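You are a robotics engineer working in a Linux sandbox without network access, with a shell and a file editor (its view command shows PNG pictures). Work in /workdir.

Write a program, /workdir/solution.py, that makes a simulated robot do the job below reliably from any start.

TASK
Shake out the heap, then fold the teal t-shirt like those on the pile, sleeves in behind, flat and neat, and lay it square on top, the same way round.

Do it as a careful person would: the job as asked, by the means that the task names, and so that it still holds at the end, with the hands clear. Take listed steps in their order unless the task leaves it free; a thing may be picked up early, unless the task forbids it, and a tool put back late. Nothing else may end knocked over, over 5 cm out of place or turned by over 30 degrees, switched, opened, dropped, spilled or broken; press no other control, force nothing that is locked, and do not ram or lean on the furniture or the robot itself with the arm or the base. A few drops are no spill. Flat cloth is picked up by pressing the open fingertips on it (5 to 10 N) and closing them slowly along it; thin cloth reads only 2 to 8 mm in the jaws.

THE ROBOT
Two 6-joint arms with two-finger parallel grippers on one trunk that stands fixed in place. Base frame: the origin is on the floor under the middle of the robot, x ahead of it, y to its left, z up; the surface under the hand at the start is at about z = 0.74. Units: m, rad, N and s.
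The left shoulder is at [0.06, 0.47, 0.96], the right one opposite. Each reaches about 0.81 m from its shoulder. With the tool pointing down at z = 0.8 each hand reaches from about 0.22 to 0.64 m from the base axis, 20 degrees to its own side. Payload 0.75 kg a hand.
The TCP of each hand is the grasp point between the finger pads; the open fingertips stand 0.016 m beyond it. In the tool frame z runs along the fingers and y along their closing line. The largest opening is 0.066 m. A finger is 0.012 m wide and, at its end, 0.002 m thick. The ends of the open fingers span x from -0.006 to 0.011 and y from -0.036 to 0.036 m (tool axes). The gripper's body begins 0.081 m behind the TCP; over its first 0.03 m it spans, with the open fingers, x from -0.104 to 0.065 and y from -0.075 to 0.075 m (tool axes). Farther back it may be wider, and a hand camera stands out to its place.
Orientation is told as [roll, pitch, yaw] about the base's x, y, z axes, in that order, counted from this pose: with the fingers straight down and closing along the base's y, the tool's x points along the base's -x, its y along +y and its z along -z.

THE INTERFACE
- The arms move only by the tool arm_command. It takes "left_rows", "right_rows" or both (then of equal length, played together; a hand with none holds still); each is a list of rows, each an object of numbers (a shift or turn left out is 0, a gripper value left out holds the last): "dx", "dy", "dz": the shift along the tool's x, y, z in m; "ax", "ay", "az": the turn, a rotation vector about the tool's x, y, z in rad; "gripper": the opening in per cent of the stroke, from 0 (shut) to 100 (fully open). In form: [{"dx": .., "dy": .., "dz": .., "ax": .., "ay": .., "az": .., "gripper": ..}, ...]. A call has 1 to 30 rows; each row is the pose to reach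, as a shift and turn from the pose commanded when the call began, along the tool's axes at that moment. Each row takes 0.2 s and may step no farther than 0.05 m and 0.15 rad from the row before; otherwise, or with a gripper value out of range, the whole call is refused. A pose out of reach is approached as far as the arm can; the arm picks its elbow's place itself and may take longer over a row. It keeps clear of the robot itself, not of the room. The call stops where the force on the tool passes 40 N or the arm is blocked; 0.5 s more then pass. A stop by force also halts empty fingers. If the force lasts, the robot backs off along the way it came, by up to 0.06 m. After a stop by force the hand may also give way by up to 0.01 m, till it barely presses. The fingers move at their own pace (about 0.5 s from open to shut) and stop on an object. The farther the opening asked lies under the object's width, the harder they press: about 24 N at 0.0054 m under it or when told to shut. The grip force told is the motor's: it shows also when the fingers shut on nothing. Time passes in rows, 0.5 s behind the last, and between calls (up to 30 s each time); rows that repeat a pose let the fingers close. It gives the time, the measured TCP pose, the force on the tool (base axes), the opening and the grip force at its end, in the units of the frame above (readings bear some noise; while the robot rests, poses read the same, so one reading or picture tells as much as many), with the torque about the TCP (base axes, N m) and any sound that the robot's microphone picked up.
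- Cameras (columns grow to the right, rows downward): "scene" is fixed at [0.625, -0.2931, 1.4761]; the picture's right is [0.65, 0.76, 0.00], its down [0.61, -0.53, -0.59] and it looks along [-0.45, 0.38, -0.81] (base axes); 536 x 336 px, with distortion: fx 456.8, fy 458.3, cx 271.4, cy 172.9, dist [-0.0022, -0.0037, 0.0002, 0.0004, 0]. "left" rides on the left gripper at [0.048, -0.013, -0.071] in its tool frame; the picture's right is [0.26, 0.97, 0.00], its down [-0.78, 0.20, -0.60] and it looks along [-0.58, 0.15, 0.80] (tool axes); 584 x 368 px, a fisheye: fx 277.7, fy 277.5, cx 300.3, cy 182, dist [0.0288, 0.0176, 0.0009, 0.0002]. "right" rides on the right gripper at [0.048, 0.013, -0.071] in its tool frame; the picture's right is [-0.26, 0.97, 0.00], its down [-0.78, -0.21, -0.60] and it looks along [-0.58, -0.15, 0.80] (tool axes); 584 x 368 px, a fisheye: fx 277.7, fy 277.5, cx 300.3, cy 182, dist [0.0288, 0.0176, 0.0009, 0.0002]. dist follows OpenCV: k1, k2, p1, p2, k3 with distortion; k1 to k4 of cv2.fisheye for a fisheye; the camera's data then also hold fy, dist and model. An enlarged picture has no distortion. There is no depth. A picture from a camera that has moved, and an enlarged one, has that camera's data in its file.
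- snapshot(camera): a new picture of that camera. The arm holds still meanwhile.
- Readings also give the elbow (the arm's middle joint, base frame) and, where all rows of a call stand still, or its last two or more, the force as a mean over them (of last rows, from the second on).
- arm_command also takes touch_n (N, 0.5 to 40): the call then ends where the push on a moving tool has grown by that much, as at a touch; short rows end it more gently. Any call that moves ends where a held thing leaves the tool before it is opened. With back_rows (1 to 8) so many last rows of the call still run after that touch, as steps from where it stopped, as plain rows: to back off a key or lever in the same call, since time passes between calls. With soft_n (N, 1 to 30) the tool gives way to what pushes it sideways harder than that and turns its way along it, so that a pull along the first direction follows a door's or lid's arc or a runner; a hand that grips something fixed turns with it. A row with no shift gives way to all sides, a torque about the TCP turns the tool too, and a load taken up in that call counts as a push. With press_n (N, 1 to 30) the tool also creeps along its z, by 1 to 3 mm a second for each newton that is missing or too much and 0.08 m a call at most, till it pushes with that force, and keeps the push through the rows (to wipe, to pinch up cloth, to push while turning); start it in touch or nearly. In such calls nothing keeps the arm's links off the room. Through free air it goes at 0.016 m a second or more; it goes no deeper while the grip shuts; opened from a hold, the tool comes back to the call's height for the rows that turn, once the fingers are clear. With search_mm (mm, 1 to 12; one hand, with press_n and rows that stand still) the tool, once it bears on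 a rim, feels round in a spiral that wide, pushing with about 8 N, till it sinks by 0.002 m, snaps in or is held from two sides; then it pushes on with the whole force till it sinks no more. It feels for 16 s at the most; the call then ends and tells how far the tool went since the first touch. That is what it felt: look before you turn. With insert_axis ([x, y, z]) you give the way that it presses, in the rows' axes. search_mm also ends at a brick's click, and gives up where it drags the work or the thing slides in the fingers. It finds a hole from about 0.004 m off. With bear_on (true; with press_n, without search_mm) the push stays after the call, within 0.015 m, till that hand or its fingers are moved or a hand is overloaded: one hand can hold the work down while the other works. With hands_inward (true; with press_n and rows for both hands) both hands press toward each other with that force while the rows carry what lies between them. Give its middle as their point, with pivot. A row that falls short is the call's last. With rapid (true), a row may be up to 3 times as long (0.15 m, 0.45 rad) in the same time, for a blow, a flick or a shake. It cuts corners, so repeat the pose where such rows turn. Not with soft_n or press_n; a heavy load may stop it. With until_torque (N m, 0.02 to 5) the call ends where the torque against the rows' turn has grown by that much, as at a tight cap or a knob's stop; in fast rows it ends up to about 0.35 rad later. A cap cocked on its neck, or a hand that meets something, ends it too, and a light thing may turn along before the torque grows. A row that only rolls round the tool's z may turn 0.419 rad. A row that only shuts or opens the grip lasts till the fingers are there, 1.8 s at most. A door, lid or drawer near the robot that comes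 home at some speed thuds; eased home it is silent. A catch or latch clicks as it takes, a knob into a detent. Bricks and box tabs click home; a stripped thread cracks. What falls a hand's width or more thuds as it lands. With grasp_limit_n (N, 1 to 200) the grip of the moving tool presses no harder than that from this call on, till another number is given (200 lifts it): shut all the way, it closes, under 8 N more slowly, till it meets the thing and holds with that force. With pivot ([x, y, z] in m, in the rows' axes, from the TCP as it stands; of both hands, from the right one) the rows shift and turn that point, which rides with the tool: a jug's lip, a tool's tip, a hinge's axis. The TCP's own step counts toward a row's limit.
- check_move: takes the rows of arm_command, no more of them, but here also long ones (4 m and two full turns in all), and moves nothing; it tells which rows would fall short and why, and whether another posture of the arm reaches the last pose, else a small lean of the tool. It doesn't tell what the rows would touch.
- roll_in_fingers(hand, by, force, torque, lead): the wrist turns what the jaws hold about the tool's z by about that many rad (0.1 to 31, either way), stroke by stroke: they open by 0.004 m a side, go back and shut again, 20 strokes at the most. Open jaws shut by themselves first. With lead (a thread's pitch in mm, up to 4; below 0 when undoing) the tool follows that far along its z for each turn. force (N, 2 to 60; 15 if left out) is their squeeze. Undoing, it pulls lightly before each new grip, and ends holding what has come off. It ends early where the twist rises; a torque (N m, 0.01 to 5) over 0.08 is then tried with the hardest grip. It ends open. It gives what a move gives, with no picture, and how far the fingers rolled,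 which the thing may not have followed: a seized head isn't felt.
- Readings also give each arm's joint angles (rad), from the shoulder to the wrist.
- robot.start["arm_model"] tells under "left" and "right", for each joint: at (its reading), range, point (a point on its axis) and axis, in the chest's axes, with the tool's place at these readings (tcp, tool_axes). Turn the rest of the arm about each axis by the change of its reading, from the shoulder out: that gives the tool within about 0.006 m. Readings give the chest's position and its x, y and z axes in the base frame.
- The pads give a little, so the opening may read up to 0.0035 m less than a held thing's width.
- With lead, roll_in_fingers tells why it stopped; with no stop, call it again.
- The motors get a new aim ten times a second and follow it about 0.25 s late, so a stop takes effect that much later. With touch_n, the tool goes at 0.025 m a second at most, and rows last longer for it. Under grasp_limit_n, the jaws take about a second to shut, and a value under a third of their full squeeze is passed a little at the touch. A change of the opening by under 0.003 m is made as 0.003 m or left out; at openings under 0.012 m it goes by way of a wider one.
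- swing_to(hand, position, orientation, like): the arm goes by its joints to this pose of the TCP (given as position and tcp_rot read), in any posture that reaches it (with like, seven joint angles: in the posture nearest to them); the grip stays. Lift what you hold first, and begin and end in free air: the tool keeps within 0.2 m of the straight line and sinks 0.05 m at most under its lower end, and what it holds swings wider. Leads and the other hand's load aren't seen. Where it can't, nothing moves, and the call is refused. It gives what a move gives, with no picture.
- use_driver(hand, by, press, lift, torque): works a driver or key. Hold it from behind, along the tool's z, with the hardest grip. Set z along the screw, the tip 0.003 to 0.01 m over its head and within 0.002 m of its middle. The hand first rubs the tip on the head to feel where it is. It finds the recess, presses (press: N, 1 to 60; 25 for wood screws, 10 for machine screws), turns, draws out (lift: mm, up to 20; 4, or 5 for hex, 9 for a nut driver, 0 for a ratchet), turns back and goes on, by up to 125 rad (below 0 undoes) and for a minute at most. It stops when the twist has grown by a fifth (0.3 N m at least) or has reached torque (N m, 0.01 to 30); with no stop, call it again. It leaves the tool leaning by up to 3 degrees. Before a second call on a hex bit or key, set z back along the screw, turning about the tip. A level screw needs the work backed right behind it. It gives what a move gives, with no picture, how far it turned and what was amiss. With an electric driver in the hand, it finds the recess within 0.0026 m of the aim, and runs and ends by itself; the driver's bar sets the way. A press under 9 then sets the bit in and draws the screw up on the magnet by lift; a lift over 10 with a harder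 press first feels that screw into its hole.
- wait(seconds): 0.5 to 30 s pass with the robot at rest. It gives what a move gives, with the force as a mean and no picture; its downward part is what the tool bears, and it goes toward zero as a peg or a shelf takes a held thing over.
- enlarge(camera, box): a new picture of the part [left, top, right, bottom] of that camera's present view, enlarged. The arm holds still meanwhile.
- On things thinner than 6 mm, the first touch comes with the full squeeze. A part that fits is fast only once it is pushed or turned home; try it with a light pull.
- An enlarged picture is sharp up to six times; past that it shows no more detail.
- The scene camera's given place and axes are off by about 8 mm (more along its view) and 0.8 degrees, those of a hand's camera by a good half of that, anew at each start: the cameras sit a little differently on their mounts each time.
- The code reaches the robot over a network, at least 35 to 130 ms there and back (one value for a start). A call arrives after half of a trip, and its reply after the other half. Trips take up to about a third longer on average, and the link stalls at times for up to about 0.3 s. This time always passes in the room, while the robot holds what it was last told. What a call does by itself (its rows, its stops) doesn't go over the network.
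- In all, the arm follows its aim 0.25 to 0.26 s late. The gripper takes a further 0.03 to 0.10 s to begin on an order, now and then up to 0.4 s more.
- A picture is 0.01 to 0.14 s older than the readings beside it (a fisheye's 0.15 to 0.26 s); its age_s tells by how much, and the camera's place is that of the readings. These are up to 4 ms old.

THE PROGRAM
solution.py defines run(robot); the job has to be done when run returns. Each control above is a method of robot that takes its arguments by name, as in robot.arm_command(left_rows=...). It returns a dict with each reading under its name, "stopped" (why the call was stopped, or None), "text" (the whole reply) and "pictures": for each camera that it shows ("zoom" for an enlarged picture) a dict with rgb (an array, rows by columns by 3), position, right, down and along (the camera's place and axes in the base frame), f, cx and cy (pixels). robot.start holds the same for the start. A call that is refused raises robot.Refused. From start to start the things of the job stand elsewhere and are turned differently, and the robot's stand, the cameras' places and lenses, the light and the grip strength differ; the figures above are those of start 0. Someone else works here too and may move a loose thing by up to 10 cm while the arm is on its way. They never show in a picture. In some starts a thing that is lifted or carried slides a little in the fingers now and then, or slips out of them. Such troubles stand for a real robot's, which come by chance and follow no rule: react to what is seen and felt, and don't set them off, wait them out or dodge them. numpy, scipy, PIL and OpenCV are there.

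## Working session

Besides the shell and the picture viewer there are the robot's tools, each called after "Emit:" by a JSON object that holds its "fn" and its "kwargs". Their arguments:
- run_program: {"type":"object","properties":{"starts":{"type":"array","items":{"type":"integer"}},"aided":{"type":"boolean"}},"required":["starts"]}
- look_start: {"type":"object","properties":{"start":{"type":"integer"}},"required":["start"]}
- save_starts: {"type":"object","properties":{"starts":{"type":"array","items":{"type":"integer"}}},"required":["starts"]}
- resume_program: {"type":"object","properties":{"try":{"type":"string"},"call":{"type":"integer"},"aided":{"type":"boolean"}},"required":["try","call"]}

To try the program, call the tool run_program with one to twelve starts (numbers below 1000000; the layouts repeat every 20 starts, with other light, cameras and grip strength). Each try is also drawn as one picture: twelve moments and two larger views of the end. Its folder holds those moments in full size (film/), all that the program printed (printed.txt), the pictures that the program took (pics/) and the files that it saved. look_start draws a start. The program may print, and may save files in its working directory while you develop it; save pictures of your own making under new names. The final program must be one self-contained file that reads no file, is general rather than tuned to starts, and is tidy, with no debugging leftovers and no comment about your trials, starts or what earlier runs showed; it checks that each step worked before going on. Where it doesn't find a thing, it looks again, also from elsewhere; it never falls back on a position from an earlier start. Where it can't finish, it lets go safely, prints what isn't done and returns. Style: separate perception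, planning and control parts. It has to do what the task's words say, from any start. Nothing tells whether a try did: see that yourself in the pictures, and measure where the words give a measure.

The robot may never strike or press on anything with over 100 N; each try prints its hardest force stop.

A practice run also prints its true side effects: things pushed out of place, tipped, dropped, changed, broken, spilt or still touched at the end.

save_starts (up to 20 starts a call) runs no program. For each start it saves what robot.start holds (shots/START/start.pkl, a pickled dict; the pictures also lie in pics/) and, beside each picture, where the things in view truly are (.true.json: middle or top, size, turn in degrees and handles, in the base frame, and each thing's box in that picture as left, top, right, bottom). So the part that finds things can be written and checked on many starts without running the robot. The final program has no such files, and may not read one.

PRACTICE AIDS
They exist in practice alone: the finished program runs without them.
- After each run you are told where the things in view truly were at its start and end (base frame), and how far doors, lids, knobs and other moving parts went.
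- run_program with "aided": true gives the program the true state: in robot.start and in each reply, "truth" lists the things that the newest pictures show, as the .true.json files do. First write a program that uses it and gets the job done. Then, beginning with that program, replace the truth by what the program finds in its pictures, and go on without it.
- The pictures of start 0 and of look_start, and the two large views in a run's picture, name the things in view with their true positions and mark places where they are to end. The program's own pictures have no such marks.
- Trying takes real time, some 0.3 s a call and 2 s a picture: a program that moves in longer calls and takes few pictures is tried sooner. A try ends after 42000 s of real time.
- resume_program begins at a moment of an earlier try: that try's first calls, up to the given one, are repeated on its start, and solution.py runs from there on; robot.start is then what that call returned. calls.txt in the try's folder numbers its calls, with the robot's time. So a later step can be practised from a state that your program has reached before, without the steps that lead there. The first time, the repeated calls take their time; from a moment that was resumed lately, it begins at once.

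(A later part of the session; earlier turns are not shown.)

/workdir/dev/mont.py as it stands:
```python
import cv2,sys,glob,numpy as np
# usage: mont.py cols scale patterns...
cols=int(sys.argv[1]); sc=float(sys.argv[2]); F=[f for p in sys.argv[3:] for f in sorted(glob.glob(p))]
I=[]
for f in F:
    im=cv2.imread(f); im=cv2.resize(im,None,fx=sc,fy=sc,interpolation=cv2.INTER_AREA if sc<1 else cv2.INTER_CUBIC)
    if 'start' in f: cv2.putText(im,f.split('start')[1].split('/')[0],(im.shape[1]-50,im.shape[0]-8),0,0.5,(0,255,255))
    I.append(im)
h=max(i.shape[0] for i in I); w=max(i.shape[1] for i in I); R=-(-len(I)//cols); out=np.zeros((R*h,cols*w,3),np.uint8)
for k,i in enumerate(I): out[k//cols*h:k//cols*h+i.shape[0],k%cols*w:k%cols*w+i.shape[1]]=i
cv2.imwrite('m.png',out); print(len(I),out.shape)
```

```bash
cd /workdir; cat src/15_vision.py src/20_control.py src/30_look.py
```

```text
# ======================================================================================
# Perception: cameras and their calibration
# ======================================================================================

class Grid:
    """A plan of the table as a picture: rows run toward the robot, columns to its right."""

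    def __init__(self, x_range, y_range, step):
        self.corner, self.step = np.array([x_range[1], y_range[1]]), step
        rows, columns = (np.arange(round((b - a) / step)) for a, b in (x_range, y_range))
        self.xy = (self.corner - step * np.stack(np.meshgrid(rows, columns, indexing="ij"), -1))
        self.shape = self.xy.shape[:2]

    def cells(self, xy):
        return (self.corner - np.asarray(xy)) / self.step

    def points(self, cells):
        return self.corner - np.asarray(cells) * self.step

    def sample(self, values, xy, order=1):
        cells = np.moveaxis(self.cells(xy), -1, 0)
        return ndimage.map_coordinates(values, cells, order=order, mode="nearest")

    def fill(self, polygon):
        mask = np.zeros(self.shape, np.uint8)
        cv2.fillPoly(mask, [np.round(self.cells(polygon)[:, ::-1] * 16).astype(np.int32)], 1, shift=4)
        return mask > 0

    def outline(self, mask):
        contours = cv2.findContours(mask.astype(np.uint8), cv2.RETR_EXTERNAL, cv2.CHAIN_APPROX_NONE)[0]
        return self.points(max(contours, key=cv2.contourArea)[:, 0, ::-1])

    def disc(self, radius):
        size = 2 * max(1, round(radius / self.step)) + 1
        return cv2.getStructuringElement(cv2.MORPH_ELLIPSE, (size, size))

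    def morph(self, mask, operation, radius):
        return cv2.morphologyEx(mask.astype(np.uint8), operation, self.disc(radius)) > 0

    def area(self, mask):
        return float(np.sum(mask)) * self.step ** 2


class View:
    """A picture of a hand camera with the place it was taken from."""

    def __init__(self, hand, joints, picture):
        self.hand, self.joints, self.rgb = hand, joints, picture["rgb"]
        self.focal = np.array([picture["f"], picture.get("fy", picture["f"])])
        self.centre = np.array([picture["cx"], picture["cy"]])
        self.fisheye = picture.get("model") == "fisheye"
        self.distortion = np.array(picture["dist"][:4]) if self.fisheye else None
        u, _, v = np.linalg.svd(np.stack([picture[k] for k in ("right", "down", "along")], 1))
        self.position, self.axes = np.array(picture["position"]), u @ v
        tip, tool = LINKAGE[hand].forward(joints)
        self.in_tool = tool.T @ (self.position - tip), tool.T @ self.axes
        self.clear = np.ones(self.rgb.shape[:2], np.uint8)  # 0 where the fingers hide the room

    def place(self, offsets, mount):
        tip, tool = LINKAGE[self.hand].forward(self.joints + offsets)
        self.position = tip + tool @ (self.in_tool[0] + mount[3:])
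        self.axes = tool @ rot_about(mount[:3]) @ self.in_tool[1]

    def spread(self, angle):
        return 1 + angle ** 2 * np.polyval(self.distortion[::-1], angle ** 2)

    def project(self, points):
        local = ((points - self.position) @ self.axes).astype(np.float32)
        off_axis = np.hypot(local[..., 0], local[..., 1]) + 1e-9
        angle = np.minimum(np.arctan2(off_axis, local[..., 2]), 1.45)
        radius = angle * self.spread(angle) if self.fisheye else np.tan(angle)
        return (local[..., :2] * (radius / off_axis)[..., None] * self.focal + self.centre).astype(np.float32)

    def rays(self, pixels):
        """Directions of the pixels in the camera's own axes."""
        flat = (np.asarray(pixels, float) - self.centre) / self.focal
        radius = np.linalg.norm(flat, axis=-1) + 1e-12
        angle = np.arctan(radius)
        for _ in range(8 if self.fisheye else 0):
            angle = radius / self.spread(angle)
        return np.concatenate([flat * (np.sin(angle) / radius)[..., None], np.cos(angle)[..., None]], -1)

    def plan(self, grid, height):
        """The picture laid on a level above the table: colours, detail (pixels a metre), pixels."""
        points = np.dstack([grid.xy, np.full(grid.shape, TABLE_Z + height)])
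        pixels = self.project(points)
        seen = cv2.remap(self.clear, pixels, None, cv2.INTER_NEAREST)
        sight = points - self.position
        detail = seen * self.focal[0] * -sight[..., 2] / np.sum(sight ** 2, -1)
        return cv2.remap(self.rgb, pixels, None, cv2.INTER_CUBIC), detail.astype(np.float32), pixels


def clear_of_fingers(views):
    """The pixels that the open fingers leave free: those that are bright in many of the views."""
    brightness = np.percentile([view.rgb.max(-1) for view in views], 70, axis=0)
    bright = (brightness > 0.5 * np.percentile(brightness, 85)).astype(np.uint8)
    bright = cv2.morphologyEx(bright, cv2.MORPH_OPEN, np.ones((5, 5), np.uint8))
    labels = ndimage.label(bright)[0]
    largest = labels == np.argmax(np.bincount(labels[labels > 0]))
    return cv2.erode(ndimage.binary_fill_holes(largest).astype(np.uint8), np.ones((7, 7), np.uint8),
                     borderValue=0)


class Texture:
    """The fine markings of the table and of what lies on it, as one view shows them from above."""

    GRID = Grid((0.2, 1.1), (-0.7, 0.7), 0.002)
    HALF = 10  # half the side of a patch, in cells

    def __init__(self, view):
        self.view = view
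        colours, detail, self.pixels = view.plan(self.GRID, 0.0)
        seen = (detail > 150).astype(np.float32)
        shades = np.log(colours.astype(np.float32) + 12)
        mean = cv2.GaussianBlur(shades * seen[..., None], (0, 0), 6) / (
            cv2.GaussianBlur(seen, (0, 0), 6)[..., None] + 1e-3)
        self.relief = ((cv2.GaussianBlur(shades, (0, 0), 1.2) - mean) * seen[..., None]).astype(np.float16)
        side = 2 * self.HALF + 1
        self.inside = cv2.erode(seen.astype(np.uint8), np.ones((side, side), np.uint8), borderValue=0)
        grey = self.relief.astype(np.float32).sum(-1)
        strengths = np.sort(cv2.cornerEigenValsAndVecs(grey, 9, 3)[..., :2], -1)
        distinct = (strengths[..., 0] > 0.12 * strengths[..., 1]) & (strengths[..., 0] > 1e-4)
        marks = cv2.goodFeaturesToTrack(grey, 70, 5e-4, 12, blockSize=9,
                                        mask=self.inside * distinct.astype(np.uint8))
        self.marks = [] if marks is None else marks[:, 0].astype(int)
        wood = is_wood(colours).astype(np.float32)
        self.on_wood = cv2.blur(wood, (side, side)) > 0.7

    def matches(self, other, reach):
        """For marks found again in the other view: both rays, and whether the mark is on the table."""
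        half, found = self.HALF, []
        for x, y in self.marks:
            left, top = max(0, x - reach - half), max(0, y - reach - half)
            window = np.s_[top:y + reach + half + 1, left:x + reach + half + 1]
            inside = other.inside[window][half:-half, half:-half]
            if not inside.any():
                continue
            patch = self.relief[y - half:y + half + 1, x - half:x + half + 1]
            score = inside * cv2.matchTemplate(other.relief[window].astype(np.float32),
                                               patch.astype(np.float32), cv2.TM_CCOEFF_NORMED)
            _, best, _, (i, j) = cv2.minMaxLoc(score)
            if best < 0.75 or min(i, j) < 1 or inside[j - 1:j + 2, i - 1:i + 2].sum() < 9:
                continue
            fine = [(c - a) / (2 * (2 * b - a - c) + 1e-6)
                    for a, b, c in (score[j - 1:j + 2, i], score[j, i - 1:i + 2])]
            score[max(0, j - 5):j + 6, max(0, i - 5):i + 6] = 0
            if score.max() < best - 0.1:
                cell = [[top + half + j + fine[0]], [left + half + i + fine[1]]]
                pixel = [ndimage.map_coordinates(other.pixels[..., k], cell, order=1)[0] for k in (0, 1)]
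                found.append([*self.view.rays(self.pixels[y, x]), *other.view.rays(pixel),
                              self.on_wood[y, x]])
        return found


def calibrate(views):
    """Joint offsets and camera mount of each arm that make the views agree, and the share that do."""
    spread = np.tile([0.012, 0.012, 0.012, 0.04, 0.025, 0.04] + [0.005] * 3 + [0.004] * 3, 2)

    def split(values):
        return {hand: (part[:6], part[6:]) for hand, part in zip(HANDS, values.reshape(2, 12))}

    def disagreement(values):
        errors = split(values)
        for view in views:
            view.place(*errors[view.hand])
        positions = np.array([view.position for view in views])
        axes = np.array([view.axes for view in views])
        spots, slopes, ranges = [], [], []
        for index, rays in ((pairs[:, 0], matches[:, :3]), (pairs[:, 1], matches[:, 3:6])):
            sight = np.einsum("nij,nj->ni", axes[index], rays)
            length = (TABLE_Z - positions[index, 2]) / sight[:, 2]
            spots.append(positions[index, :2] + sight[:, :2] * length[:, None])
            slopes.append(sight[:, :2] / sight[:, 2:])
            ranges.append(-length / sight[:, 2])
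        gap = (spots[0] - spots[1]) * (2 * views[0].focal[0] / (ranges[0] + ranges[1]))[:, None]
        parallax = slopes[0] - slopes[1]
        parallax /= np.linalg.norm(parallax, axis=1, keepdims=True) + 1e-9
        return np.array([gap[:, 0] * parallax[:, 1] - gap[:, 1] * parallax[:, 0],
                         np.sum(gap * parallax, 1) * matches[:, 6]])

    values = np.zeros(24)
    for reach, tolerances in ((45, (12, 6, 3, 2)), (14, (2, 1, 0.7))):
        textures = [Texture(view) for view in views]
        found = [[i, j, *match] for j, b in enumerate(textures) for i, a in enumerate(textures[:j])
                 for match in a.matches(b, reach)]
        if len(found) < 40:
            return split(values), 0.0
        pairs, matches = np.array(found)[:, :2].astype(int), np.array(found)[:, 2:]
        for tolerance in np.repeat(tolerances, 3):
            weights = 1 / np.sqrt(tolerance ** 2 + np.sum(disagreement(values) ** 2, 0))
            values = least_squares(lambda v: np.append(disagreement(v) * weights, v / spread),
                                   values, x_scale=spread, max_nfev=3).x
        agreeing = np.mean(np.hypot(*disagreement(values)) < 2)
    return split(values), float(agreeing)


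def is_teal(rgb):
    red, green, blue = np.moveaxis(rgb.astype(np.float32), -1, 0)
    return np.minimum(green, 1.15 * blue) > 1.25 * red + 3


def is_wood(rgb):
    red, green, blue = np.moveaxis(rgb.astype(np.float32), -1, 0)
    return (red > 1.22 * blue) & (green > 0.68 * red) & (red > 0.92 * green) & (red > 50)


# ======================================================================================
# Control
# ======================================================================================

FRICTION_LAG = np.array([0.0034, 0.0107, 0.0075, 0.002, 0.001, 0.006])
STROKE = 0.066


class Arm:
    """What is known of one arm: its calibration, its readings and its last command."""

    def __init__(self, hand):
        self.hand = hand
        self.linkage = LINKAGE[hand]
        self.offsets = np.zeros(6)  # true joint angles less the readings
        self.mount = np.zeros(6)  # turn and shift of the camera on its mount
        self.lag = np.zeros(6)  # how far the joints trail their aim
        self.joints = self.width = self.force = None
        self.command = None  # the commanded pose, in the terms of the readings
        self.sure = False  # whether the command is known rather than guessed
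        self.goal = None  # the true pose that the command stands for

    def read(self, reply):
        self.joints = np.array(reply[self.hand + "_joint angles"])[Linkage.JOINTS]
        self.width = reply[self.hand + "_width"]
        self.force = np.array(reply[self.hand + "_wrist_force"])

    def pose(self):
        return self.linkage.forward(self.joints + self.offsets)

    def tip(self):
        return self.pose()[0]

    def guess_command(self):
        self.command = self.linkage.forward(self.joints - self.linkage.sag(self.joints) + self.lag)
        self.goal = self.pose()

    def commands_for(self, poses):
        """Commands that take the true fingertips through the poses, allowing for sag and friction."""
        previous, commands = self.linkage.inverse(*self.goal), []
        for pose in poses:
            q = self.linkage.inverse(*pose)
            self.lag = np.clip(self.lag + q - previous, -FRICTION_LAG, FRICTION_LAG)
            previous = q
            commands.append(self.linkage.forward(q - self.offsets - self.linkage.sag(q) + self.lag))
        return commands


def step_between(a, b):
    """Shift of the TCP and turn from the pose a to the pose b, along the axes of a."""
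    shift = b[0] - a[0] - TIP * (b[1][:, 2] - a[1][:, 2])
    return a[1].T @ shift, rot_vector(a[1].T @ b[1])


def pose_between(a, b, share):
    return a[0] + share * (b[0] - a[0]), a[1] @ rot_about(share * step_between(a, b)[1])


def sample_paths(arms, paths, speed, turn_rate):
    """Poses, one a row, that lead the fingertips of the hands through their waypoints in step.

    A waypoint is (fingertip position, tool axes); axes of None keep those before.
    """
    fine = {}
    for hand, waypoints in paths.items():
        tip, axes = arms[hand].goal
        fine[hand] = [(tip, axes)]
        for next_tip, next_axes in waypoints:
            next_axes = axes if next_axes is None else next_axes
            turn = rot_vector(axes.T @ next_axes)
            for share in np.linspace(0, 1, 13 if len(waypoints) < 6 else 5)[1:]:
                point = tip + share * (next_tip - tip)
                fine[hand].append((point, LINKAGE[hand].lean_to_reach(point, axes @ rot_about(turn * share))))
            tip, axes = np.asarray(next_tip, float), next_axes
    cost = np.max([[max(np.linalg.norm(b[0] - a[0]) / speed,
                        np.linalg.norm(rot_vector(a[1].T @ b[1])) / turn_rate)
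                    for a, b in zip(poses, poses[1:])] for poses in fine.values()], axis=0)
    clock = np.append(0, np.cumsum(cost + 1e-9))
    count = max(1, int(np.ceil(clock[-1] / 0.2)))
    places = np.interp(np.arange(1, count + 1) / count * clock[-1], clock, np.arange(len(clock)))
    spans = np.minimum(places.astype(int), len(clock) - 2)
    return {hand: [pose_between(poses[i], poses[i + 1], place - i) for i, place in zip(spans, places)]
            for hand, poses in fine.items()}


class Body:
    """Moves the hands in true base coordinates."""

    def __init__(self, robot):
        self.robot = robot
        self.arms = {hand: Arm(hand) for hand in HANDS}
        self.read(robot.start)
        for arm in self.arms.values():
            arm.guess_command()

    def read(self, reply):
        for arm in self.arms.values():
            arm.read(reply)

    def send(self, rows, **options):
        """Plays rows; tells whether they ran to their end."""
        reply = self.robot.arm_command(**{hand + "_rows": r for hand, r in rows.items()}, **options)
        self.read(reply)
        whole = not reply["stopped"] and "as far as the arm can" not in reply["text"]
        exact = whole and "press_n" not in options
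        for hand in rows:
            arm = self.arms[hand]
            if not (exact and arm.sure):
                arm.guess_command()
            arm.sure = exact and (arm.sure or arm.tip()[2] > TABLE_Z + 0.015)
        return whole

    def play(self, poses, opening=None, rapid=False):
        """Takes the hands through the poses, one a row; a step too long for a row is split."""
        waiting = {hand: self.arms[hand].commands_for(path) for hand, path in poses.items()}
        longest = np.array([0.049, 0.147]) * (3 if rapid else 1)
        while any(waiting.values()):
            rows = {hand: [] for hand in poses}
            origins = {hand: self.arms[hand].command for hand in poses}
            for _ in range(30):
                if not any(waiting.values()):
                    break
                parts = int(np.ceil(1e-6 + max(
                    np.max(np.linalg.norm(step_between(self.arms[hand].command, queue[0]), axis=1) / longest)
                    for hand, queue in waiting.items())))
                for hand, queue in waiting.items():
                    arm = self.arms[hand]
                    arm.command = queue.pop(0) if parts == 1 else pose_between(arm.command, queue[0], 1 / parts)
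                    step = np.concatenate(step_between(origins[hand], arm.command))
                    rows[hand].append(dict(zip(("dx", "dy", "dz", "ax", "ay", "az"), map(float, step))))
            for hand in poses:
                self.arms[hand].goal = poses[hand][-1]
                if opening and hand in opening:
                    rows[hand][0]["gripper"] = 100 * opening[hand] / STROKE
            if not self.send(rows, **({"rapid": True} if rapid else {})):
                raise Trouble("an arm was stopped on its way")

    def move(self, paths, speed=0.2, opening=None, rest=0):
        """Leads the fingertips through waypoints, both hands in step, and rests for some rows."""
        rapid = speed > 0.22
        poses = sample_paths(self.arms, paths, speed, 1.9 if rapid else 0.64)
        self.play({hand: path + [path[-1]] * rest for hand, path in poses.items()}, opening, rapid)

    def travel(self, goals, opening=None, rest=0):
        """Brisk move of empty hands, each by its joints to one pose, never lower than its ends."""
        paths = {}
        for hand, (tip, axes) in goals.items():
            linkage, start = LINKAGE[hand], self.arms[hand].goal
            ends = linkage.inverse(*start), linkage.inverse(tip, linkage.lean_to_reach(tip, axes))
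            paths[hand] = [linkage.forward(q) for q in np.linspace(*ends, 9)[1:]]
            for point, _ in paths[hand]:
                point[2] = max(point[2], min(tip[2], start[0][2]))
        self.move(paths, 0.5, opening, rest)

    def grip(self, hands, width):
        self.send({hand: [{"gripper": 100 * width / STROKE}] for hand in hands})

    def wait(self, seconds):
        self.read(self.robot.wait(seconds=seconds))

    def picture(self, hand):
        return View(hand, self.arms[hand].joints, self.robot.snapshot(camera=hand)["pictures"][hand])


CALIBRATION_POSTURES = np.array([
    [0.70, 0.40, 0.70, 0.10, 1.95, 0.66], [0.23, -0.34, 1.33, 0.37, 1.85, 1.88],
    [0.72, 0.50, 1.16, -0.44, 1.21, 2.50], [0.48, 0.62, 1.00, 0.69, 1.43, -0.11],
    [0.95, 0.30, 1.50, -0.46, 0.90, -0.78], [0.57, 0.27, 1.32, 0.00, 1.30, -2.31],
    [0.34, -0.09, 1.80, -0.38, 0.92, -2.00], [0.10, 0.00, 1.40, 0.00, 1.60, -0.60]])


class Eyes:
    def __init__(self, body):
        self.body = body
        self.clear = {}

    def take(self, hand):
        view = self.body.picture(hand)
        view.place(self.body.arms[hand].offsets, self.body.arms[hand].mount)
        view.clear = self.clear.get(hand, view.clear)
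        return view

    def calibrate(self):
        body, views = self.body, []
        body.travel({hand: parked(hand) for hand in HANDS})
        for hand in HANDS:
            own = []
            for pose in [overlook(hand)] + [LINKAGE[hand].forward(q) for q in CALIBRATION_POSTURES]:
                body.travel({hand: pose}, rest=3)
                own.append(self.take(hand))
            body.travel({hand: parked(hand)})
            self.clear[hand] = clear_of_fingers(own)
            for view in own:
                view.clear = self.clear[hand]
            views += own
        errors, agreeing = calibrate(views)
        for hand, arm in body.arms.items():
            arm.offsets, arm.mount = errors[hand]
            arm.goal = arm.pose()
        return views, agreeing


def parked(hand):
    return np.array([0.3, -0.45 * LINKAGE[hand].sense, 1.12]), tool_axes(0.0)


def overlook(hand):
    """A pose from which the hand's camera sees the work area between the open fingers."""
    joints = {"left": [0.475, 0.007, 0.533, 0.739, 1.661, 2.305],
              "right": [0.672, -0.041, 0.52, 0.46, 1.763, 2.381]}[hand]
    return LINKAGE[hand].forward(np.array(joints))
```

```bash
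cd /workdir; cat dev/lib1.py dev/harness.py dev/ld.py dev/b.sh dev/show.sh
```

```text
PLAN=Grid((0.14,0.94),(-0.66,0.54),0.002)
def level_axes(hand,xy,yaw=None,height=0.0):
    lk=LINKAGE[hand]; rad=heading(np.array(xy)-lk.shoulder[:2])
    yaw=rad if yaw is None else rad+wrap(yaw-rad,np.pi)
    for lean in np.arange(0,1.05,0.04):
        R=tool_axes(yaw,lean)
        if lk.reaches(above(xy,height),R): return R
def pinch(body,goals,width=0.05,depth=0.005,nclose=5,hover=0.10,level=0.0):
    body.travel({h:(above(xy,hover),R) for h,(xy,R) in goals.items()},{h:width for h in goals})
    body.move({h:[(above(xy,level-depth),R)] for h,(xy,R) in goals.items()})
    body.robot.note('down',[(body.arms[h].tip(),body.arms[h].force) for h in goals])
    body.send({h:[{'gripper':100*w/STROKE,'dz':0.0011*(i+1)} for i,w in enumerate(np.linspace(width,0,nclose+1)[1:])] for h in goals})
    body.robot.note('pinched',[(body.arms[h].tip(),body.arms[h].width) for h in goals])
def resume(robot,run,n):
    body,clear=restore(robot,run,n); eyes=Eyes(body); eyes.clear=clear; return body.robot,body,eyes
def closeup(body,eyes,tag,hands=HANDS,box=None):
    V=[]
    for h in hands:
        v=eyes.take(h); 
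        c=v.project(np.array([[x,y,0.74] for x in box[:2] for y in box[2:]])); b=[int(max(0,c[:,0].min())),int(max(0,c[:,1].min())),int(min(584,c[:,0].max())),int(min(368,c[:,1].max()))]
        z=View(h,body.arms[h].joints,body.robot.enlarge(camera=h,box=b)['pictures']['zoom']); z.place(body.arms[h].offsets,body.arms[h].mount)
        u,w=np.meshgrid(np.arange(z.rgb.shape[1]),np.arange(z.rgb.shape[0])); z.clear=cv2.remap(v.clear,v.project(z.position+z.rays(np.dstack([u,w]))@z.axes.T),None,cv2.INTER_NEAREST); z.clear[[0,-1]]=0; z.clear[:,[0,-1]]=0
        V.append(z)
    g=Grid(box[:2],box[2:],0.001); pickle.dump(([v.__dict__ for v in V],body.robot.truth),open(f'views_{body.robot.n:03d}_z{tag}.pkl','wb'))
    cv2.imwrite(f'zoom_{body.robot.n:03d}_{tag}.jpg',draw(mosaic(V,g),g,truth_pts(body.robot),text=tag)); return V
def teal_map(views,grid=PLAN,height=0.004):
    votes=0;tot=0
    for v in views:
        c,d,_=v.plan(grid,height); t=is_teal(c); w=is_wood(c); d=(d/300)**2
        votes=votes+t*d; tot=tot+(t+2*w)*d
    return votes>0.5*tot
def shirt_mask(views):
    m=PLAN.morph(teal_map(views),cv2.MORPH_OPEN,0.006); m=ndimage.binary_fill_holes(m); lab,n=ndimage.label(m)
    best=max(range(1,n+1),key=lambda i:(lab==i).sum()*(PLAN.xy[lab==i].mean(0)[1]<0.15))
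    return lab==best
def look(body,eyes,tag,hands=HANDS,**k):
    body.travel({h:overlook(h) for h in hands},{h:STROKE for h in hands},rest=2); V=[eyes.take(h) for h in hands]
    m=shirt_mask(V); save_views(body.robot,V,tag,lines=[(PLAN.outline(m),(255,255,255))]); t=body.robot.shirt() or {}; body.robot.note(tag,'area',round(PLAN.area(m),4),[t.get(k) for k in ('own_corners','neck','lies_open','top_z')]); return V,m
def inset(m,p,d=0.022):
    P=PLAN.xy[m]; near=P[np.linalg.norm(P-p,axis=1)<0.05]; return p+d*unit(near.mean(0)-p)
def shake(body,hands,amp=0.1,n=2):
    poses={}
    for h in hands:
        p,R=body.arms[h].goal; poses[h]=[(p+UP*dz,LINKAGE[h].lean_to_reach(p+UP*dz,R)) for dz in [-amp,-amp,0,0]*n]
    body.play(poses,rapid=True)
def radial(h,xy): return tool_axes(heading(np.array(xy)-LINKAGE[h].shoulder[:2]))
def pull(body,h,a,b,lift=0.05,yaw=None,width=0.04,end=0.015):
    a=np.array(a);b=np.array(b); Ra=level_axes(h,a,yaw); pinch(body,{h:(a,Ra)},width)
    body.move({h:[(above(a,lift),Ra),(above(b,lift),Ra),(above(b,end),Ra)]}); body.grip([h],0.04); body.move({h:[(above(b,0.1),None)]},0.3)
def stretch(body,most=0.12,force=4):
    a,b=[body.arms[h].goal for h in HANDS]; u=unit((a[0]-b[0])*[1,1,0]); rows={}
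    for h,s in (('left',1),('right',-1)):
        d=body.arms[h].command[1].T@u*s*most/2; rows[h]=[dict(dx=float(d[0]*k/4),dy=float(d[1]*k/4),dz=float(d[2]*k/4)) for k in (1,2,3,4)]
    body.send(rows,touch_n=force)
    for h in HANDS: body.arms[h].guess_command()
    d=np.linalg.norm(body.arms['left'].tip()-body.arms['right'].tip()); body.robot.note('span',d); return d
def pair(d,yc,*keys,yaw=None):
    return {h:[(above([x,yc+s*d/2],z),radial(h,[0.42,yc+s*d/2]) if yaw is None else tool_axes(yaw)) for x,z in keys] for h,s in(('left',1),('right',-1))}
def unpinch(body,goals,width=0.04,depth=0.003,n=4,level=0.0):
    body.move({h:[(above(xy,level-depth),R)] for h,(xy,R) in goals.items()},0.1)
    body.robot.note('set down',[(body.arms[h].tip(),body.arms[h].force) for h in goals])
    body.send({h:[{'gripper':100*w/STROKE,'dz':0.0011*((i+1)%2)} for i,w in enumerate(np.linspace(0,width,n+1)[1:])] for h in goals})
    body.move({h:[(above(xy,level+0.08),R)] for h,(xy,R) in goals.items()},0.2)
def stretch(body,most=0.12,force=4,pre=0.016):
    a,b=[body.arms[h].goal for h in HANDS]; u=unit((a[0]-b[0])*[1,1,0]); rows={}
    body.play({h:[(body.arms[h].goal[0]+u*s*pre/2,body.arms[h].goal[1])]*2 for h,s in (('left',1),('right',-1))})
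    for h,s in (('left',1),('right',-1)):
        d=body.arms[h].command[1].T@u*s*most/2; rows[h]=[dict(dx=float(d[0]*k/4),dy=float(d[1]*k/4),dz=float(d[2]*k/4)) for k in (1,2,3,4)]
    body.send(rows,touch_n=force)
    for h in HANDS: body.arms[h].guess_command()
    d=np.linalg.norm(body.arms['left'].tip()-body.arms['right'].tip()); body.robot.note('span',d); return d
def fold(body,moves,width=0.035,rise=0.9,speed=0.15,level=0.006,yaws={}):
    G={h:(np.array(a),level_axes(h,a,yaws.get(h))) for h,(a,b) in moves.items()}
    E={h:(np.array(b),level_axes(h,b,yaws.get(h))) for h,(a,b) in moves.items()}
    pinch(body,G,width,hover=0.06)
    P={}
    for h in moves:
        a,b=G[h][0],E[h][0]; rad=np.linalg.norm(b-a)/2
        P[h]=[(above((a+b)/2+(a-b)/2*np.cos(t),0.004+level*t/np.pi+rise*rad*np.sin(t)),G[h][1]@rot_about(rot_vector(G[h][1].T@E[h][1])*t/np.pi)) for t in np.linspace(0,np.pi,9)[1:-1]]
    body.move(P,speed); unpinch(body,E,width,level=level)
def foldunder(body,pts,out,yaws={},H=0.14,extra=0.015,width=0.035,taut=0.012,speed=0.15,tag='u'):
    out=np.array(out); G={h:(np.array(a),level_axes(h,a,yaws.get(h))) for h,a in pts.items()}
    pinch(body,G,width,hover=0.06)
    mid=np.mean([g[0] for g in G.values()],0); base={h:G[h][0]+unit(G[h][0]-mid)*taut/2 for h in G}
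    body.move({h:[(above(base[h]-out*0.01,0.03),G[h][1]),(above(base[h]-out*H,H),G[h][1])] for h in G},speed,rest=1)
    body.robot.snapshot(camera='scene')
    body.move({h:[(above(base[h]-out*(H-0.04),H-0.03),G[h][1]),(above(base[h]-out*0.02,0.04),G[h][1]),(above(base[h]+out*extra,0.018),G[h][1])] for h in G},speed)
    unpinch(body,{h:(base[h]+out*extra,level_axes(h,base[h]+out*extra,yaws.get(h))) for h in G},width,level=0.004)
def fold2(body,moves,axes,width=0.04,rise=1.15,speed=0.15,end=0.012):
    G={h:(np.array(a),axes[h][0]) for h,(a,b) in moves.items()}
    pinch(body,G,width,hover=0.06); P={}
    for h,(a,b) in moves.items():
        a,b=np.array(a),np.array(b); rad=np.linalg.norm(b-a)/2; R0,R1=axes[h]; tv=rot_vector(R0.T@R1)
        P[h]=[(above(a+(b-a)*s,end*s+rise*rad*z),R0@rot_about(tv*s)) for s,z in ((0.03,0.35),(0.2,0.8),(0.5,1.0),(0.8,0.65),(1,0))]
    body.move(P,speed,rest=1); body.robot.note('held',[(body.arms[h].tip(),body.arms[h].width) for h in moves])
    body.grip(moves,0.025); body.move({h:[(above(b,0.08),None)] for h,(a,b) in moves.items()})
def line(centre,ang,span,z,yaws):
    """ang: heading of the line from the right hand to the left, less 90 deg"""
    n=normal(direction(ang))
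    return {h:(above(np.array(centre)+s*n*span/2,z),tool_axes(yaws[h]+ang)) for h,s in(('left',1),('right',-1))}
def lead(body,keys,yaws,speed=0.25,rest=0):
    L=[line(*k,yaws) for k in keys]; body.move({h:[l[h] for l in L] for h in HANDS},speed,rest=rest)
def take(body,pts,yaws,later=0.0,width=0.04,**k):
    G={};Y={}
    for h,p in pts.items():
        p=np.array(p); _,Y[h],R=pinch_axes(h,above(p,0),nearest_turn(h,p,yaws[h],later)); G[h]=(p,R)
    body.robot.note('take',Y,[round(float(np.arccos(-g[1][2,2])),2) for g in G.values()])
    pinch(body,G,width,hover=0.06,**k); return Y
def put(body,pts,yaws,width=0.04,**k):
    unpinch(body,{h:(np.array(p[:2]),pinch_axes(h,above(p,0),yaws[h])[2]) for h,p in pts.items()},width,**k)
def over(body,moves,yaw=0.0,width=0.04,apex=None,end=0.014,speed=0.15,release=0.03,past=0.0,depth=0.005):
    G={};E={};P={}
    for h,(a,b) in moves.items():
        a,b=np.array(a),np.array(b); _,y,R=pinch_axes(h,above(a,0),nearest_turn(h,a,yaw)); G[h]=(a,R); R1=pinch_axes(h,above(b,end),y)[2]; tv=rot_vector(R.T@R1)
        H=apex or max(0.055,0.575*np.linalg.norm(b-a)); body.robot.note('over',h,y,R[:,2],R1[:,2])
        P[h]=[(above(a+(b-a)*s+unit(b-a)*past*p,end*s+H*z),R@rot_about(tv*s)) for s,z,p in ((0.03,0.35,0),(0.2,0.8,0),(0.5,1.0,0),(0.8,0.65,0.5),(1,0.15,1),(1,0,0))]
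    pinch(body,G,width,hover=0.06,depth=depth)
    body.move(P,speed,rest=1); body.robot.note('held',[(body.arms[h].tip(),body.arms[h].width) for h in moves])
    body.grip(moves,release); body.move({h:[(above(b,0.08),None)] for h,(a,b) in moves.items()})
def aside(body,h):
    body.travel({h:(np.array([0.4,-0.3*LINKAGE[h].sense,0.95]),tool_axes(0))})
def nip(body,goals,width=0.035,depth=0.003,hover=0.06,level=0.0,force=15):
    body.travel({h:(above(xy,level+hover),R) for h,(xy,R) in goals.items()},{h:width for h in goals})
    body.move({h:[(above(xy,level-depth),R)] for h,(xy,R) in goals.items()})
    body.robot.note('down',[(body.arms[h].tip(),body.arms[h].force) for h in goals])
    body.send({h:[{'gripper':0}] for h in goals},grasp_limit_n=force)
    body.robot.note('pinched',[(body.arms[h].tip(),body.arms[h].width) for h in goals])
def path(body,h,pts,R,speed=0.15,**k):
    body.move({h:[(above(p[:2],p[2]),R) for p in pts]},speed,**k)
def own(r,h): 
    im=r.snapshot(camera=h)['pictures'][h]['rgb']; cv2.imwrite(f'side_{r.n:03d}{h[0]}.jpg',im[...,::-1])
def roll(body,h,a,b,yaw=0.0,width=0.035,end=0.02,top=0.05,comb=0.025):
    a,b=np.array(a),np.array(b); u=unit(b-a); L=np.linalg.norm(b-a)
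    _,y,R=pinch_axes(h,above(a,0),nearest_turn(h,a,yaw)); o=pinch_axes(h,above(b,end+0.01),y); R1=o[2] if o else R; tv=rot_vector(R.T@R1)
    body.robot.note('roll',h,a,b,y,R[:,2],R1[:,2])
    nip(body,{h:(a,R)},width)
    K=[(0.007,0.02),(min(0.03,0.25*L),0.9*top),(min(0.065,0.5*L),top),(L-min(0.04,0.25*L),0.75*top),(L-0.005,end)]
    body.move({h:[(above(a+u*s,z),R@rot_about(tv*s/L)) for s,z in K]},0.15,rest=1)
    body.robot.note('held',body.arms[h].tip(),body.arms[h].width)
    body.move({h:[(above(b+u*s,z),R1) for s,z in ((0.003,end-0.002),(comb,end-0.003),(comb+0.005,0.08))]},0.08,{h:0.025})
def edge_at(m,x,side):
    P=PLAN.xy[m]; P=P[abs(P[:,0]-x)<0.003]; return P[np.argmax(side*P[:,1])]
def tilted(yaw,t): return rot_z(yaw)@rot_about([-t,0,0])@TOOL_DOWN
def clamp(body,h,edge,yaw,t=0.78,w=0.06,push=0.008,level=0.0):
    R=tilted(yaw,t); out=normal(direction(yaw))
    def centre(s,z,w): return above(edge+out*(s-w/2*np.cos(t)),level+z+w/2*np.sin(t))
    body.travel({h:(centre(0.02,0.07,w),R)},{h:w})
    body.move({h:[(centre(0.02,-0.002,w),R),(centre(-push,-0.002,w),R)]},0.1); body.robot.note('in',body.arms[h].tip(),body.arms[h].force); body.robot.snapshot(camera='scene')
    W=np.linspace(w,0.012,5)[1:]; arm=body.arms[h]; o=arm.command; C=arm.commands_for([(centre(-push,-0.001,x),R) for x in W]); rows=[]
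    for c,x in zip(C+[C[-1]],list(W)+[0]):
        rows.append(dict(zip(("dx","dy","dz","ax","ay","az"),map(float,np.concatenate(step_between(o,c)))),gripper=100*x/STROKE))
    arm.command=C[-1]; arm.goal=(centre(-push,-0.001,W[-1]),R); body.send({h:rows}); body.robot.note('clamped',arm.tip(),arm.force,arm.width); return R
def side_axes(h,a,t):
    """fingers toward heading a, tilt t from vertical, jaws one over the other"""
    return rot_z(a)@rot_y(-t)@rot_z(-LINKAGE[h].sense*np.pi/2)@TOOL_DOWN
def clamp2(body,edges,t=0.78,w=0.06,push=0.01,level=0.0):
    R={h:side_axes(h,a,t) for h,(e,a) in edges.items()}
    def centre(h,s,z,w): e,a=edges[h]; return above(np.array(e)-direction(a)*(s-w/2*np.cos(t)),level+z+w/2*np.sin(t))
    body.travel({h:(centre(h,0.02,0.07,w),R[h]) for h in R},{h:w for h in R})
    body.move({h:[(centre(h,0.02,-0.002,w),R[h]),(centre(h,-push,-0.002,w),R[h])] for h in R},0.1); body.robot.note('in',[(body.arms[h].tip(),body.arms[h].force) for h in R]); body.robot.snapshot(camera='scene')
    W=np.linspace(w,0.012,5)[1:]; rows={}
    for h in R:
        arm=body.arms[h]; o=arm.command; C=arm.commands_for([(centre(h,-push,-0.001,x),R[h]) for x in W])
        rows[h]=[dict(zip(("dx","dy","dz","ax","ay","az"),map(float,np.concatenate(step_between(o,c)))),gripper=100*x/STROKE) for c,x in zip(C+[C[-1]],list(W)+[0])]
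        arm.command=C[-1]; arm.goal=(centre(h,-push,-0.001,W[-1]),R[h])
    body.send(rows); body.robot.note('clamped',[(body.arms[h].tip(),body.arms[h].force,body.arms[h].width) for h in R])


# ---- development harness ----
import os, pickle, time, json, traceback
np.set_printoptions(precision=3, suppress=True, linewidth=200)
class Rec:
    def __init__(s, robot, n0=0):
        s._r=robot; s.start=robot.start; s.Refused=robot.Refused; s.n=n0; s.f=open('log.txt','w'); s.clock=0; s.t0=time.time(); s.truth=robot.start.get('truth'); s.pf=open('log.pkl','wb')
    def __getattr__(s,name):
        def f(**k):
            t=time.time(); o=getattr(s._r,name)(**k); s.n+=1; s.clock=o.get('clock',s.clock)
            if o.get('truth'): s.truth=o['truth']
            hs=[h for h in HANDS if h+'_rows' in k]
            line=f"{s.n} {name} t={s.clock} real={time.time()-t:.0f} "+' '.join(f"{a}={v}" for a,v in k.items() if 'rows' not in a)+(f" STOP={o['stopped']}" if o.get('stopped') else '')
            for h in hs: line+=f" | {h[0]} n={len(k[h+'_rows'])} {o[h+'_position']} F={o[h+'_wrist_force']} w={o[h+'_width']}"
            extra=[l for l in o['text'].split('\n') if not l.startswith(('clock','left_','right_','chest','left joints','right joints','taken'))]
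            s.f.write(line+' '+' ; '.join(extra)+'\n'); s.f.flush()
            pickle.dump((s.n,name,k,{a:v for a,v in o.items() if a not in('pictures','text')}),s.pf); s.pf.flush()
            return o
        return f
    def note(s,*a): s.f.write('  # '+' '.join(str(x) for x in a)+'\n'); s.f.flush()
    def shirt(s):
        for t in s.truth or []:
            if t['name']=='teal t-shirt': return t
def checkpoint(obj,body):
    r=body.robot; body.robot=None
    pickle.dump({'arms':{h:{k:v for k,v in a.__dict__.items() if k!='linkage'} for h,a in body.arms.items()},'obj':obj,'tip':True},open(f'state_{r.n}.pkl','wb')); body.robot=r; r.note('checkpoint',r.n)
def restore(robot,run,n):
    d=pickle.load(open(f'/workdir/runs/{run}/state_{n}.pkl','rb')); body=Body.__new__(Body); body.robot=Rec(robot,n); body.arms={h:Arm(h) for h in HANDS}
    for h in HANDS: body.arms[h].__dict__.update(d['arms'][h])
    if not d.get('tip'):
        for a in body.arms.values(): a.command,a.goal=[(p+TIP*R[:,2],R) for p,R in (a.command,a.goal)]
    return body,d['obj']
DG=Grid((0.14,0.94),(-0.68,0.52),0.002)
def mosaic(views,grid=DG,height=0.004):
    acc=0;w=0
    for v in views:
        c,d,_=v.plan(grid,height); d=(d/300)**4; acc=acc+c*d[...,None]; w=w+d
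    return (acc/np.maximum(w,1e-9)[...,None]).astype(np.uint8)
def draw(rgb,grid=DG,pts=(),lines=(),text=''):
    im=np.ascontiguousarray(rgb[...,::-1])
    for x in np.arange(-1,1.2,0.1):
        r,c=np.round(grid.cells([x,x])).astype(int)
        if 0<=r<im.shape[0]: im[r,::8]=255; cv2.putText(im,'%.1f'%x,(0,r),0,0.35,(0,255,255))
        if 0<=c<im.shape[1]: im[::8,c]=255; cv2.putText(im,'%.1f'%x,(c,10),0,0.35,(0,255,255))
    for L,col in lines: cv2.polylines(im,[np.round(grid.cells(np.array(L)[:,:2])[:,::-1]).astype(np.int32)],True,col,1)
    for p,col in pts: cv2.circle(im,tuple(int(v) for v in grid.cells(np.array(p[:2]))[::-1]),4,col,1 if col!=(0,0,255) else 2)
    cv2.putText(im,text,(25,im.shape[0]-8),0,0.5,(255,255,255)); return im
def truth_pts(r):
    t=r.shirt()
    return [] if not t else [(p,c) for p,c in zip(t['own_corners']+[t['neck']],[(0,255,0),(0,255,0),(255,0,255),(255,0,255),(0,255,255)])]
def save_views(r,views,tag,**k):
    pickle.dump(([v.__dict__ for v in views],r.truth),open(f'views_{r.n:03d}_{tag}.pkl','wb'))
    cv2.imwrite(f'top_{r.n:03d}_{tag}.jpg',draw(mosaic(views),pts=truth_pts(r)+k.get('pts',[]),lines=k.get('lines',()),text=f'{r.n} {tag}'))
def load_views(path):
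    L,t=pickle.load(open(path,'rb')); out=[]
    for d in L: v=View.__new__(View); v.__dict__.update(d); out.append(v)
    return out,t
import sys,glob
src=''.join(open(f).read() for f in sorted(glob.glob('/workdir/src/[0-9]*.py')))+open('/workdir/dev/harness.py').read()
exec(compile(src,'all','exec'))
def enhance(rgb,s=12,k=5):
    g=np.log(rgb[...,1].astype(np.float32)+rgb[...,2]+8); m=is_teal(rgb).astype(np.float32)
    mean=cv2.GaussianBlur(g*m,(0,0),s)/(cv2.GaussianBlur(m,(0,0),s)+1e-3)
    e=np.clip(128+255*k*(g-mean)*0.5,0,255).astype(np.uint8)
    return np.where(m[...,None]>0,e[...,None],rgb)
#!/bin/bash
cd /workdir; cat src/[0-9]*.py dev/harness.py "$1" > solution.py; python3 -m py_compile solution.py && echo built
cd /workdir; rm -f m.png; date; d=$(ls -d runs/* | tail -1); grep -v 'snapshot\|enlarge' $d/log.txt | cut -c1-${2:-200} | tail -${1:-30}
python3 - $d <<'P'
exec(open('/workdir/dev/ld.py').read())
import os
d=sys.argv[1]
for f in sorted(glob.glob(d+'/zoom_*.jpg')):
    im=cv2.imread(f); cv2.imwrite(f.replace('zoom_','enh_'),enhance(im[...,::-1],14,3)[...,::-1])
P
python3 dev/mont.py ${3:-3} 1 "$d/enh*" "$d/pics/*scene.png" "$d/side*"
```

```bash
cd /workdir; ls runs; for r in 006_start5 009_start5 010_start5 023_start5 024_start5 025_start5; do echo "=== $r"; awk '/^def run\(/,0' runs/$r/solution.py; done
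```

```text
002_start1
003_start5
004_start10
004_start16
004_start5
004_start7
005_start10
005_start2
005_start5
006_start10
006_start16
006_start5
006_start7
007_start5
008_start5
009_start5
010_start5
011_start5
012_start5
013_start5
014_start5
015_start5
016_start5
017_start5
018_start5
019_start5
020_start5
021_start5
022_start5
023_start5
024_start5
025_start5
026_start5
027_start5
028_start5
029_start5
030_start5
031_start5
032_start5
033_start5
=== 006_start5
def run(robot):
    r=Rec(robot); body=Body(r); eyes=Eyes(body)
    views,ag=eyes.calibrate(); r.note('cal',ag)
    V,m=look(body,eyes,'heap'); checkpoint(eyes.clear,body)
    O=PLAN.outline(m); c=PLAN.xy[m].mean(0); p=O[np.argmax(np.linalg.norm(O-c,axis=1))]
    for k in range(2):
        g=inset(m,p); body.travel({'left':parked('left')})
        pinch(body,{'right':(g,level_axes('right',g))})
        top=np.array([0.42,-0.08]); R=radial('right',top)
        body.move({'right':[(above(g,0.3),R),(above(top,0.66),R)]},0.4)
        shake(body,['right']); r.snapshot(camera='scene'); r.note(r.shirt())
        body.move({'right':[(above([0.42,0.0],0.56),R),(above([0.42,-0.3],0.22),radial('right',[0.42,-0.3])),(above([0.42,-0.52],0.04),radial('right',[0.42,-0.5]))]},0.3)
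        body.grip(['right'],STROKE)
        V,m=look(body,eyes,f'laid{k}'); checkpoint(eyes.clear,body)
        O=PLAN.outline(m); p=O[np.argmax(O[:,1])]
    a=inset(m,p); b=inset(m,O[np.argmin(O[:,1])])
    pinch(body,{'left':(a,level_axes('left',a)),'right':(b,level_axes('right',b))})
    d=np.linalg.norm(a-b)+0.03; r.note('span',d)
    def both(x,z): return {h:(above([x,-0.2+s*d/2],z),radial(h,[x,-0.2+s*d/2])) for h,s in(('left',1),('right',-1))}
    def path(*k): return {h:[both(*q)[h] for q in k] for h in HANDS}
    body.move(path((0.42,0.5)),0.4); shake(body,HANDS); r.snapshot(camera='scene'); r.note(r.shirt())
    body.move(path((0.62,0.36),(0.3,0.04)),0.3); body.grip(HANDS,STROKE)
    V,m=look(body,eyes,'two'); checkpoint(eyes.clear,body)
=== 009_start5
def run(robot):
    r,body,eyes=resume(robot,'007_start5',92); r.n=101
    body.read(r.wait(seconds=0.5))
    for h in HANDS: body.arms[h].guess_command()
    a=np.array([0.365,0.07]); b=np.array([0.555,0.06])
    body.travel({'left':(above(b,0.1),level_axes('left',b))},{'left':0.04})
    pinch(body,{'left':(b,level_axes('left',b)),'right':(a,tool_axes(1.1,0.6))},0.04)
    body.move(pair(0.21,-0.05,(0.42,0.48)),0.4); d=stretch(body,0.14); shake(body,HANDS,n=1); r.snapshot(camera='scene'); r.note(r.shirt()['own_corners'])
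    body.move(pair(d,-0.05,(0.6,0.42),(0.6,0.37),(0.28,0.02)),0.3); body.grip(HANDS,STROKE)
    V,m=look(body,eyes,'hem'); closeup(body,eyes,'hem',box=(0.2,0.8,-0.35,0.25)); checkpoint(eyes.clear,body)
=== 010_start5
def run(robot):
    r,body,eyes=resume(robot,'009_start5',119)
    a=np.array([0.598,0.04]); b=np.array([0.558,-0.174])
    pinch(body,{'left':(a,level_axes('left',a,-0.9)),'right':(b,level_axes('right',b,0.6))},0.035)
    body.move(pair(0.21,-0.06,(0.42,0.46)),0.4); d=stretch(body,0.10); shake(body,HANDS,n=2); r.snapshot(camera='scene'); r.note(r.shirt()['own_corners'])
    body.move(pair(d,-0.06,(0.25,0.40),(0.25,0.33),(0.36,0.25),(0.62,0.02)),0.3)
    g={h:(np.array([0.63,-0.06+s*d/2]),level_axes(h,np.array([0.63,-0.06+s*d/2]))) for h,s in (('left',1),('right',-1))}
    unpinch(body,g,0.04)
    V,m=look(body,eyes,'sh'); closeup(body,eyes,'sh',box=(0.2,0.75,-0.35,0.25)); checkpoint(eyes.clear,body)
=== 023_start5
def run(robot):
    r,body,eyes=resume(robot,'010_start5',138); B=(0.18,0.72,-0.42,0.18)
    Y=take(body,{'left':(0.62,0.055),'right':(0.62,-0.18)},{'left':-1.0,'right':-0.3},1.5); d=0.245
    lead(body,[((0.6,-0.064),0,d,0.06),((0.45,-0.1),0.2,d,0.36),((0.39,-0.24),1.2,d,0.42),((0.39,-0.28),1.4,d,0.39)],Y,0.35,rest=1)
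    lead(body,[((0.39,-0.27),1.45,d,0.33),((0.39,-0.15),1.5,d,0.21),((0.39,0.03),1.5,d,0.025)],Y,0.3)
    L=line((0.39,0.04),1.5,d,0,Y)
    put(body,{h:L[h][0] for h in HANDS},{h:Y[h]+1.5 for h in HANDS})
    V,m=look(body,eyes,'swap'); closeup(body,eyes,'swap',box=B); checkpoint(eyes.clear,body)
=== 024_start5
def run(robot):
    r,body,eyes=resume(robot,'023_start5',153); B=(0.18,0.72,-0.35,0.23)
    a0=-1.69
    Y=take(body,{'left':(0.505,0.025),'right':(0.275,0.055)},{'left':-1.0,'right':a0},1.69); d=0.235
    Y={h:y-a0 for h,y in Y.items()}
    lead(body,[((0.39,0.03),a0,d,0.06),((0.39,-0.05),a0+0.3,d,0.34),((0.45,-0.06),-0.3,d,0.43),((0.5,-0.06),0,d,0.44)],Y,0.35,rest=1)
    d=stretch(body,0.08)-0.005; shake(body,HANDS,n=1); c=-0.06
    lead(body,[((0.67,c),0,d,0.42),((0.68,c),0,d,0.38),((0.6,c),0,d,0.30),((0.31,c),0,d,0.025)],Y,0.3); r.snapshot(camera='scene')
    L=line((0.30,c),0,d,0,Y)
    put(body,{h:L[h][0] for h in HANDS},Y)
    V,m=look(body,eyes,'P'); closeup(body,eyes,'P',box=B); checkpoint(eyes.clear,body)
=== 025_start5
def run(robot):
    r,body,eyes=resume(robot,'024_start5',172); B=(0.18,0.72,-0.35,0.23)
    Y=take(body,{'left':(0.635,0.085),'right':(0.655,-0.155)},{'left':-0.6,'right':0.3}); d=0.24; c=-0.05
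    lead(body,[((0.62,-0.035),0,d,0.06),((0.5,c),0,d,0.30),((0.42,c),0,d,0.5)],Y,0.35,rest=1)
    d=stretch(body,0.10)-0.005; shake(body,HANDS,amp=0.06,n=1); r.snapshot(camera='scene')
    lead(body,[((0.27,c),0,d,0.45),((0.27,c),0,d,0.40),((0.33,c),0,d,0.33),((0.63,c),0,d,0.03)],Y,0.3); r.snapshot(camera='scene')
    L=line((0.645,c),0,d,0,Y)
    put(body,{h:L[h][0] for h in HANDS},Y)
    V,m=look(body,eyes,'P'); closeup(body,eyes,'P',box=B); checkpoint(eyes.clear,body)
```

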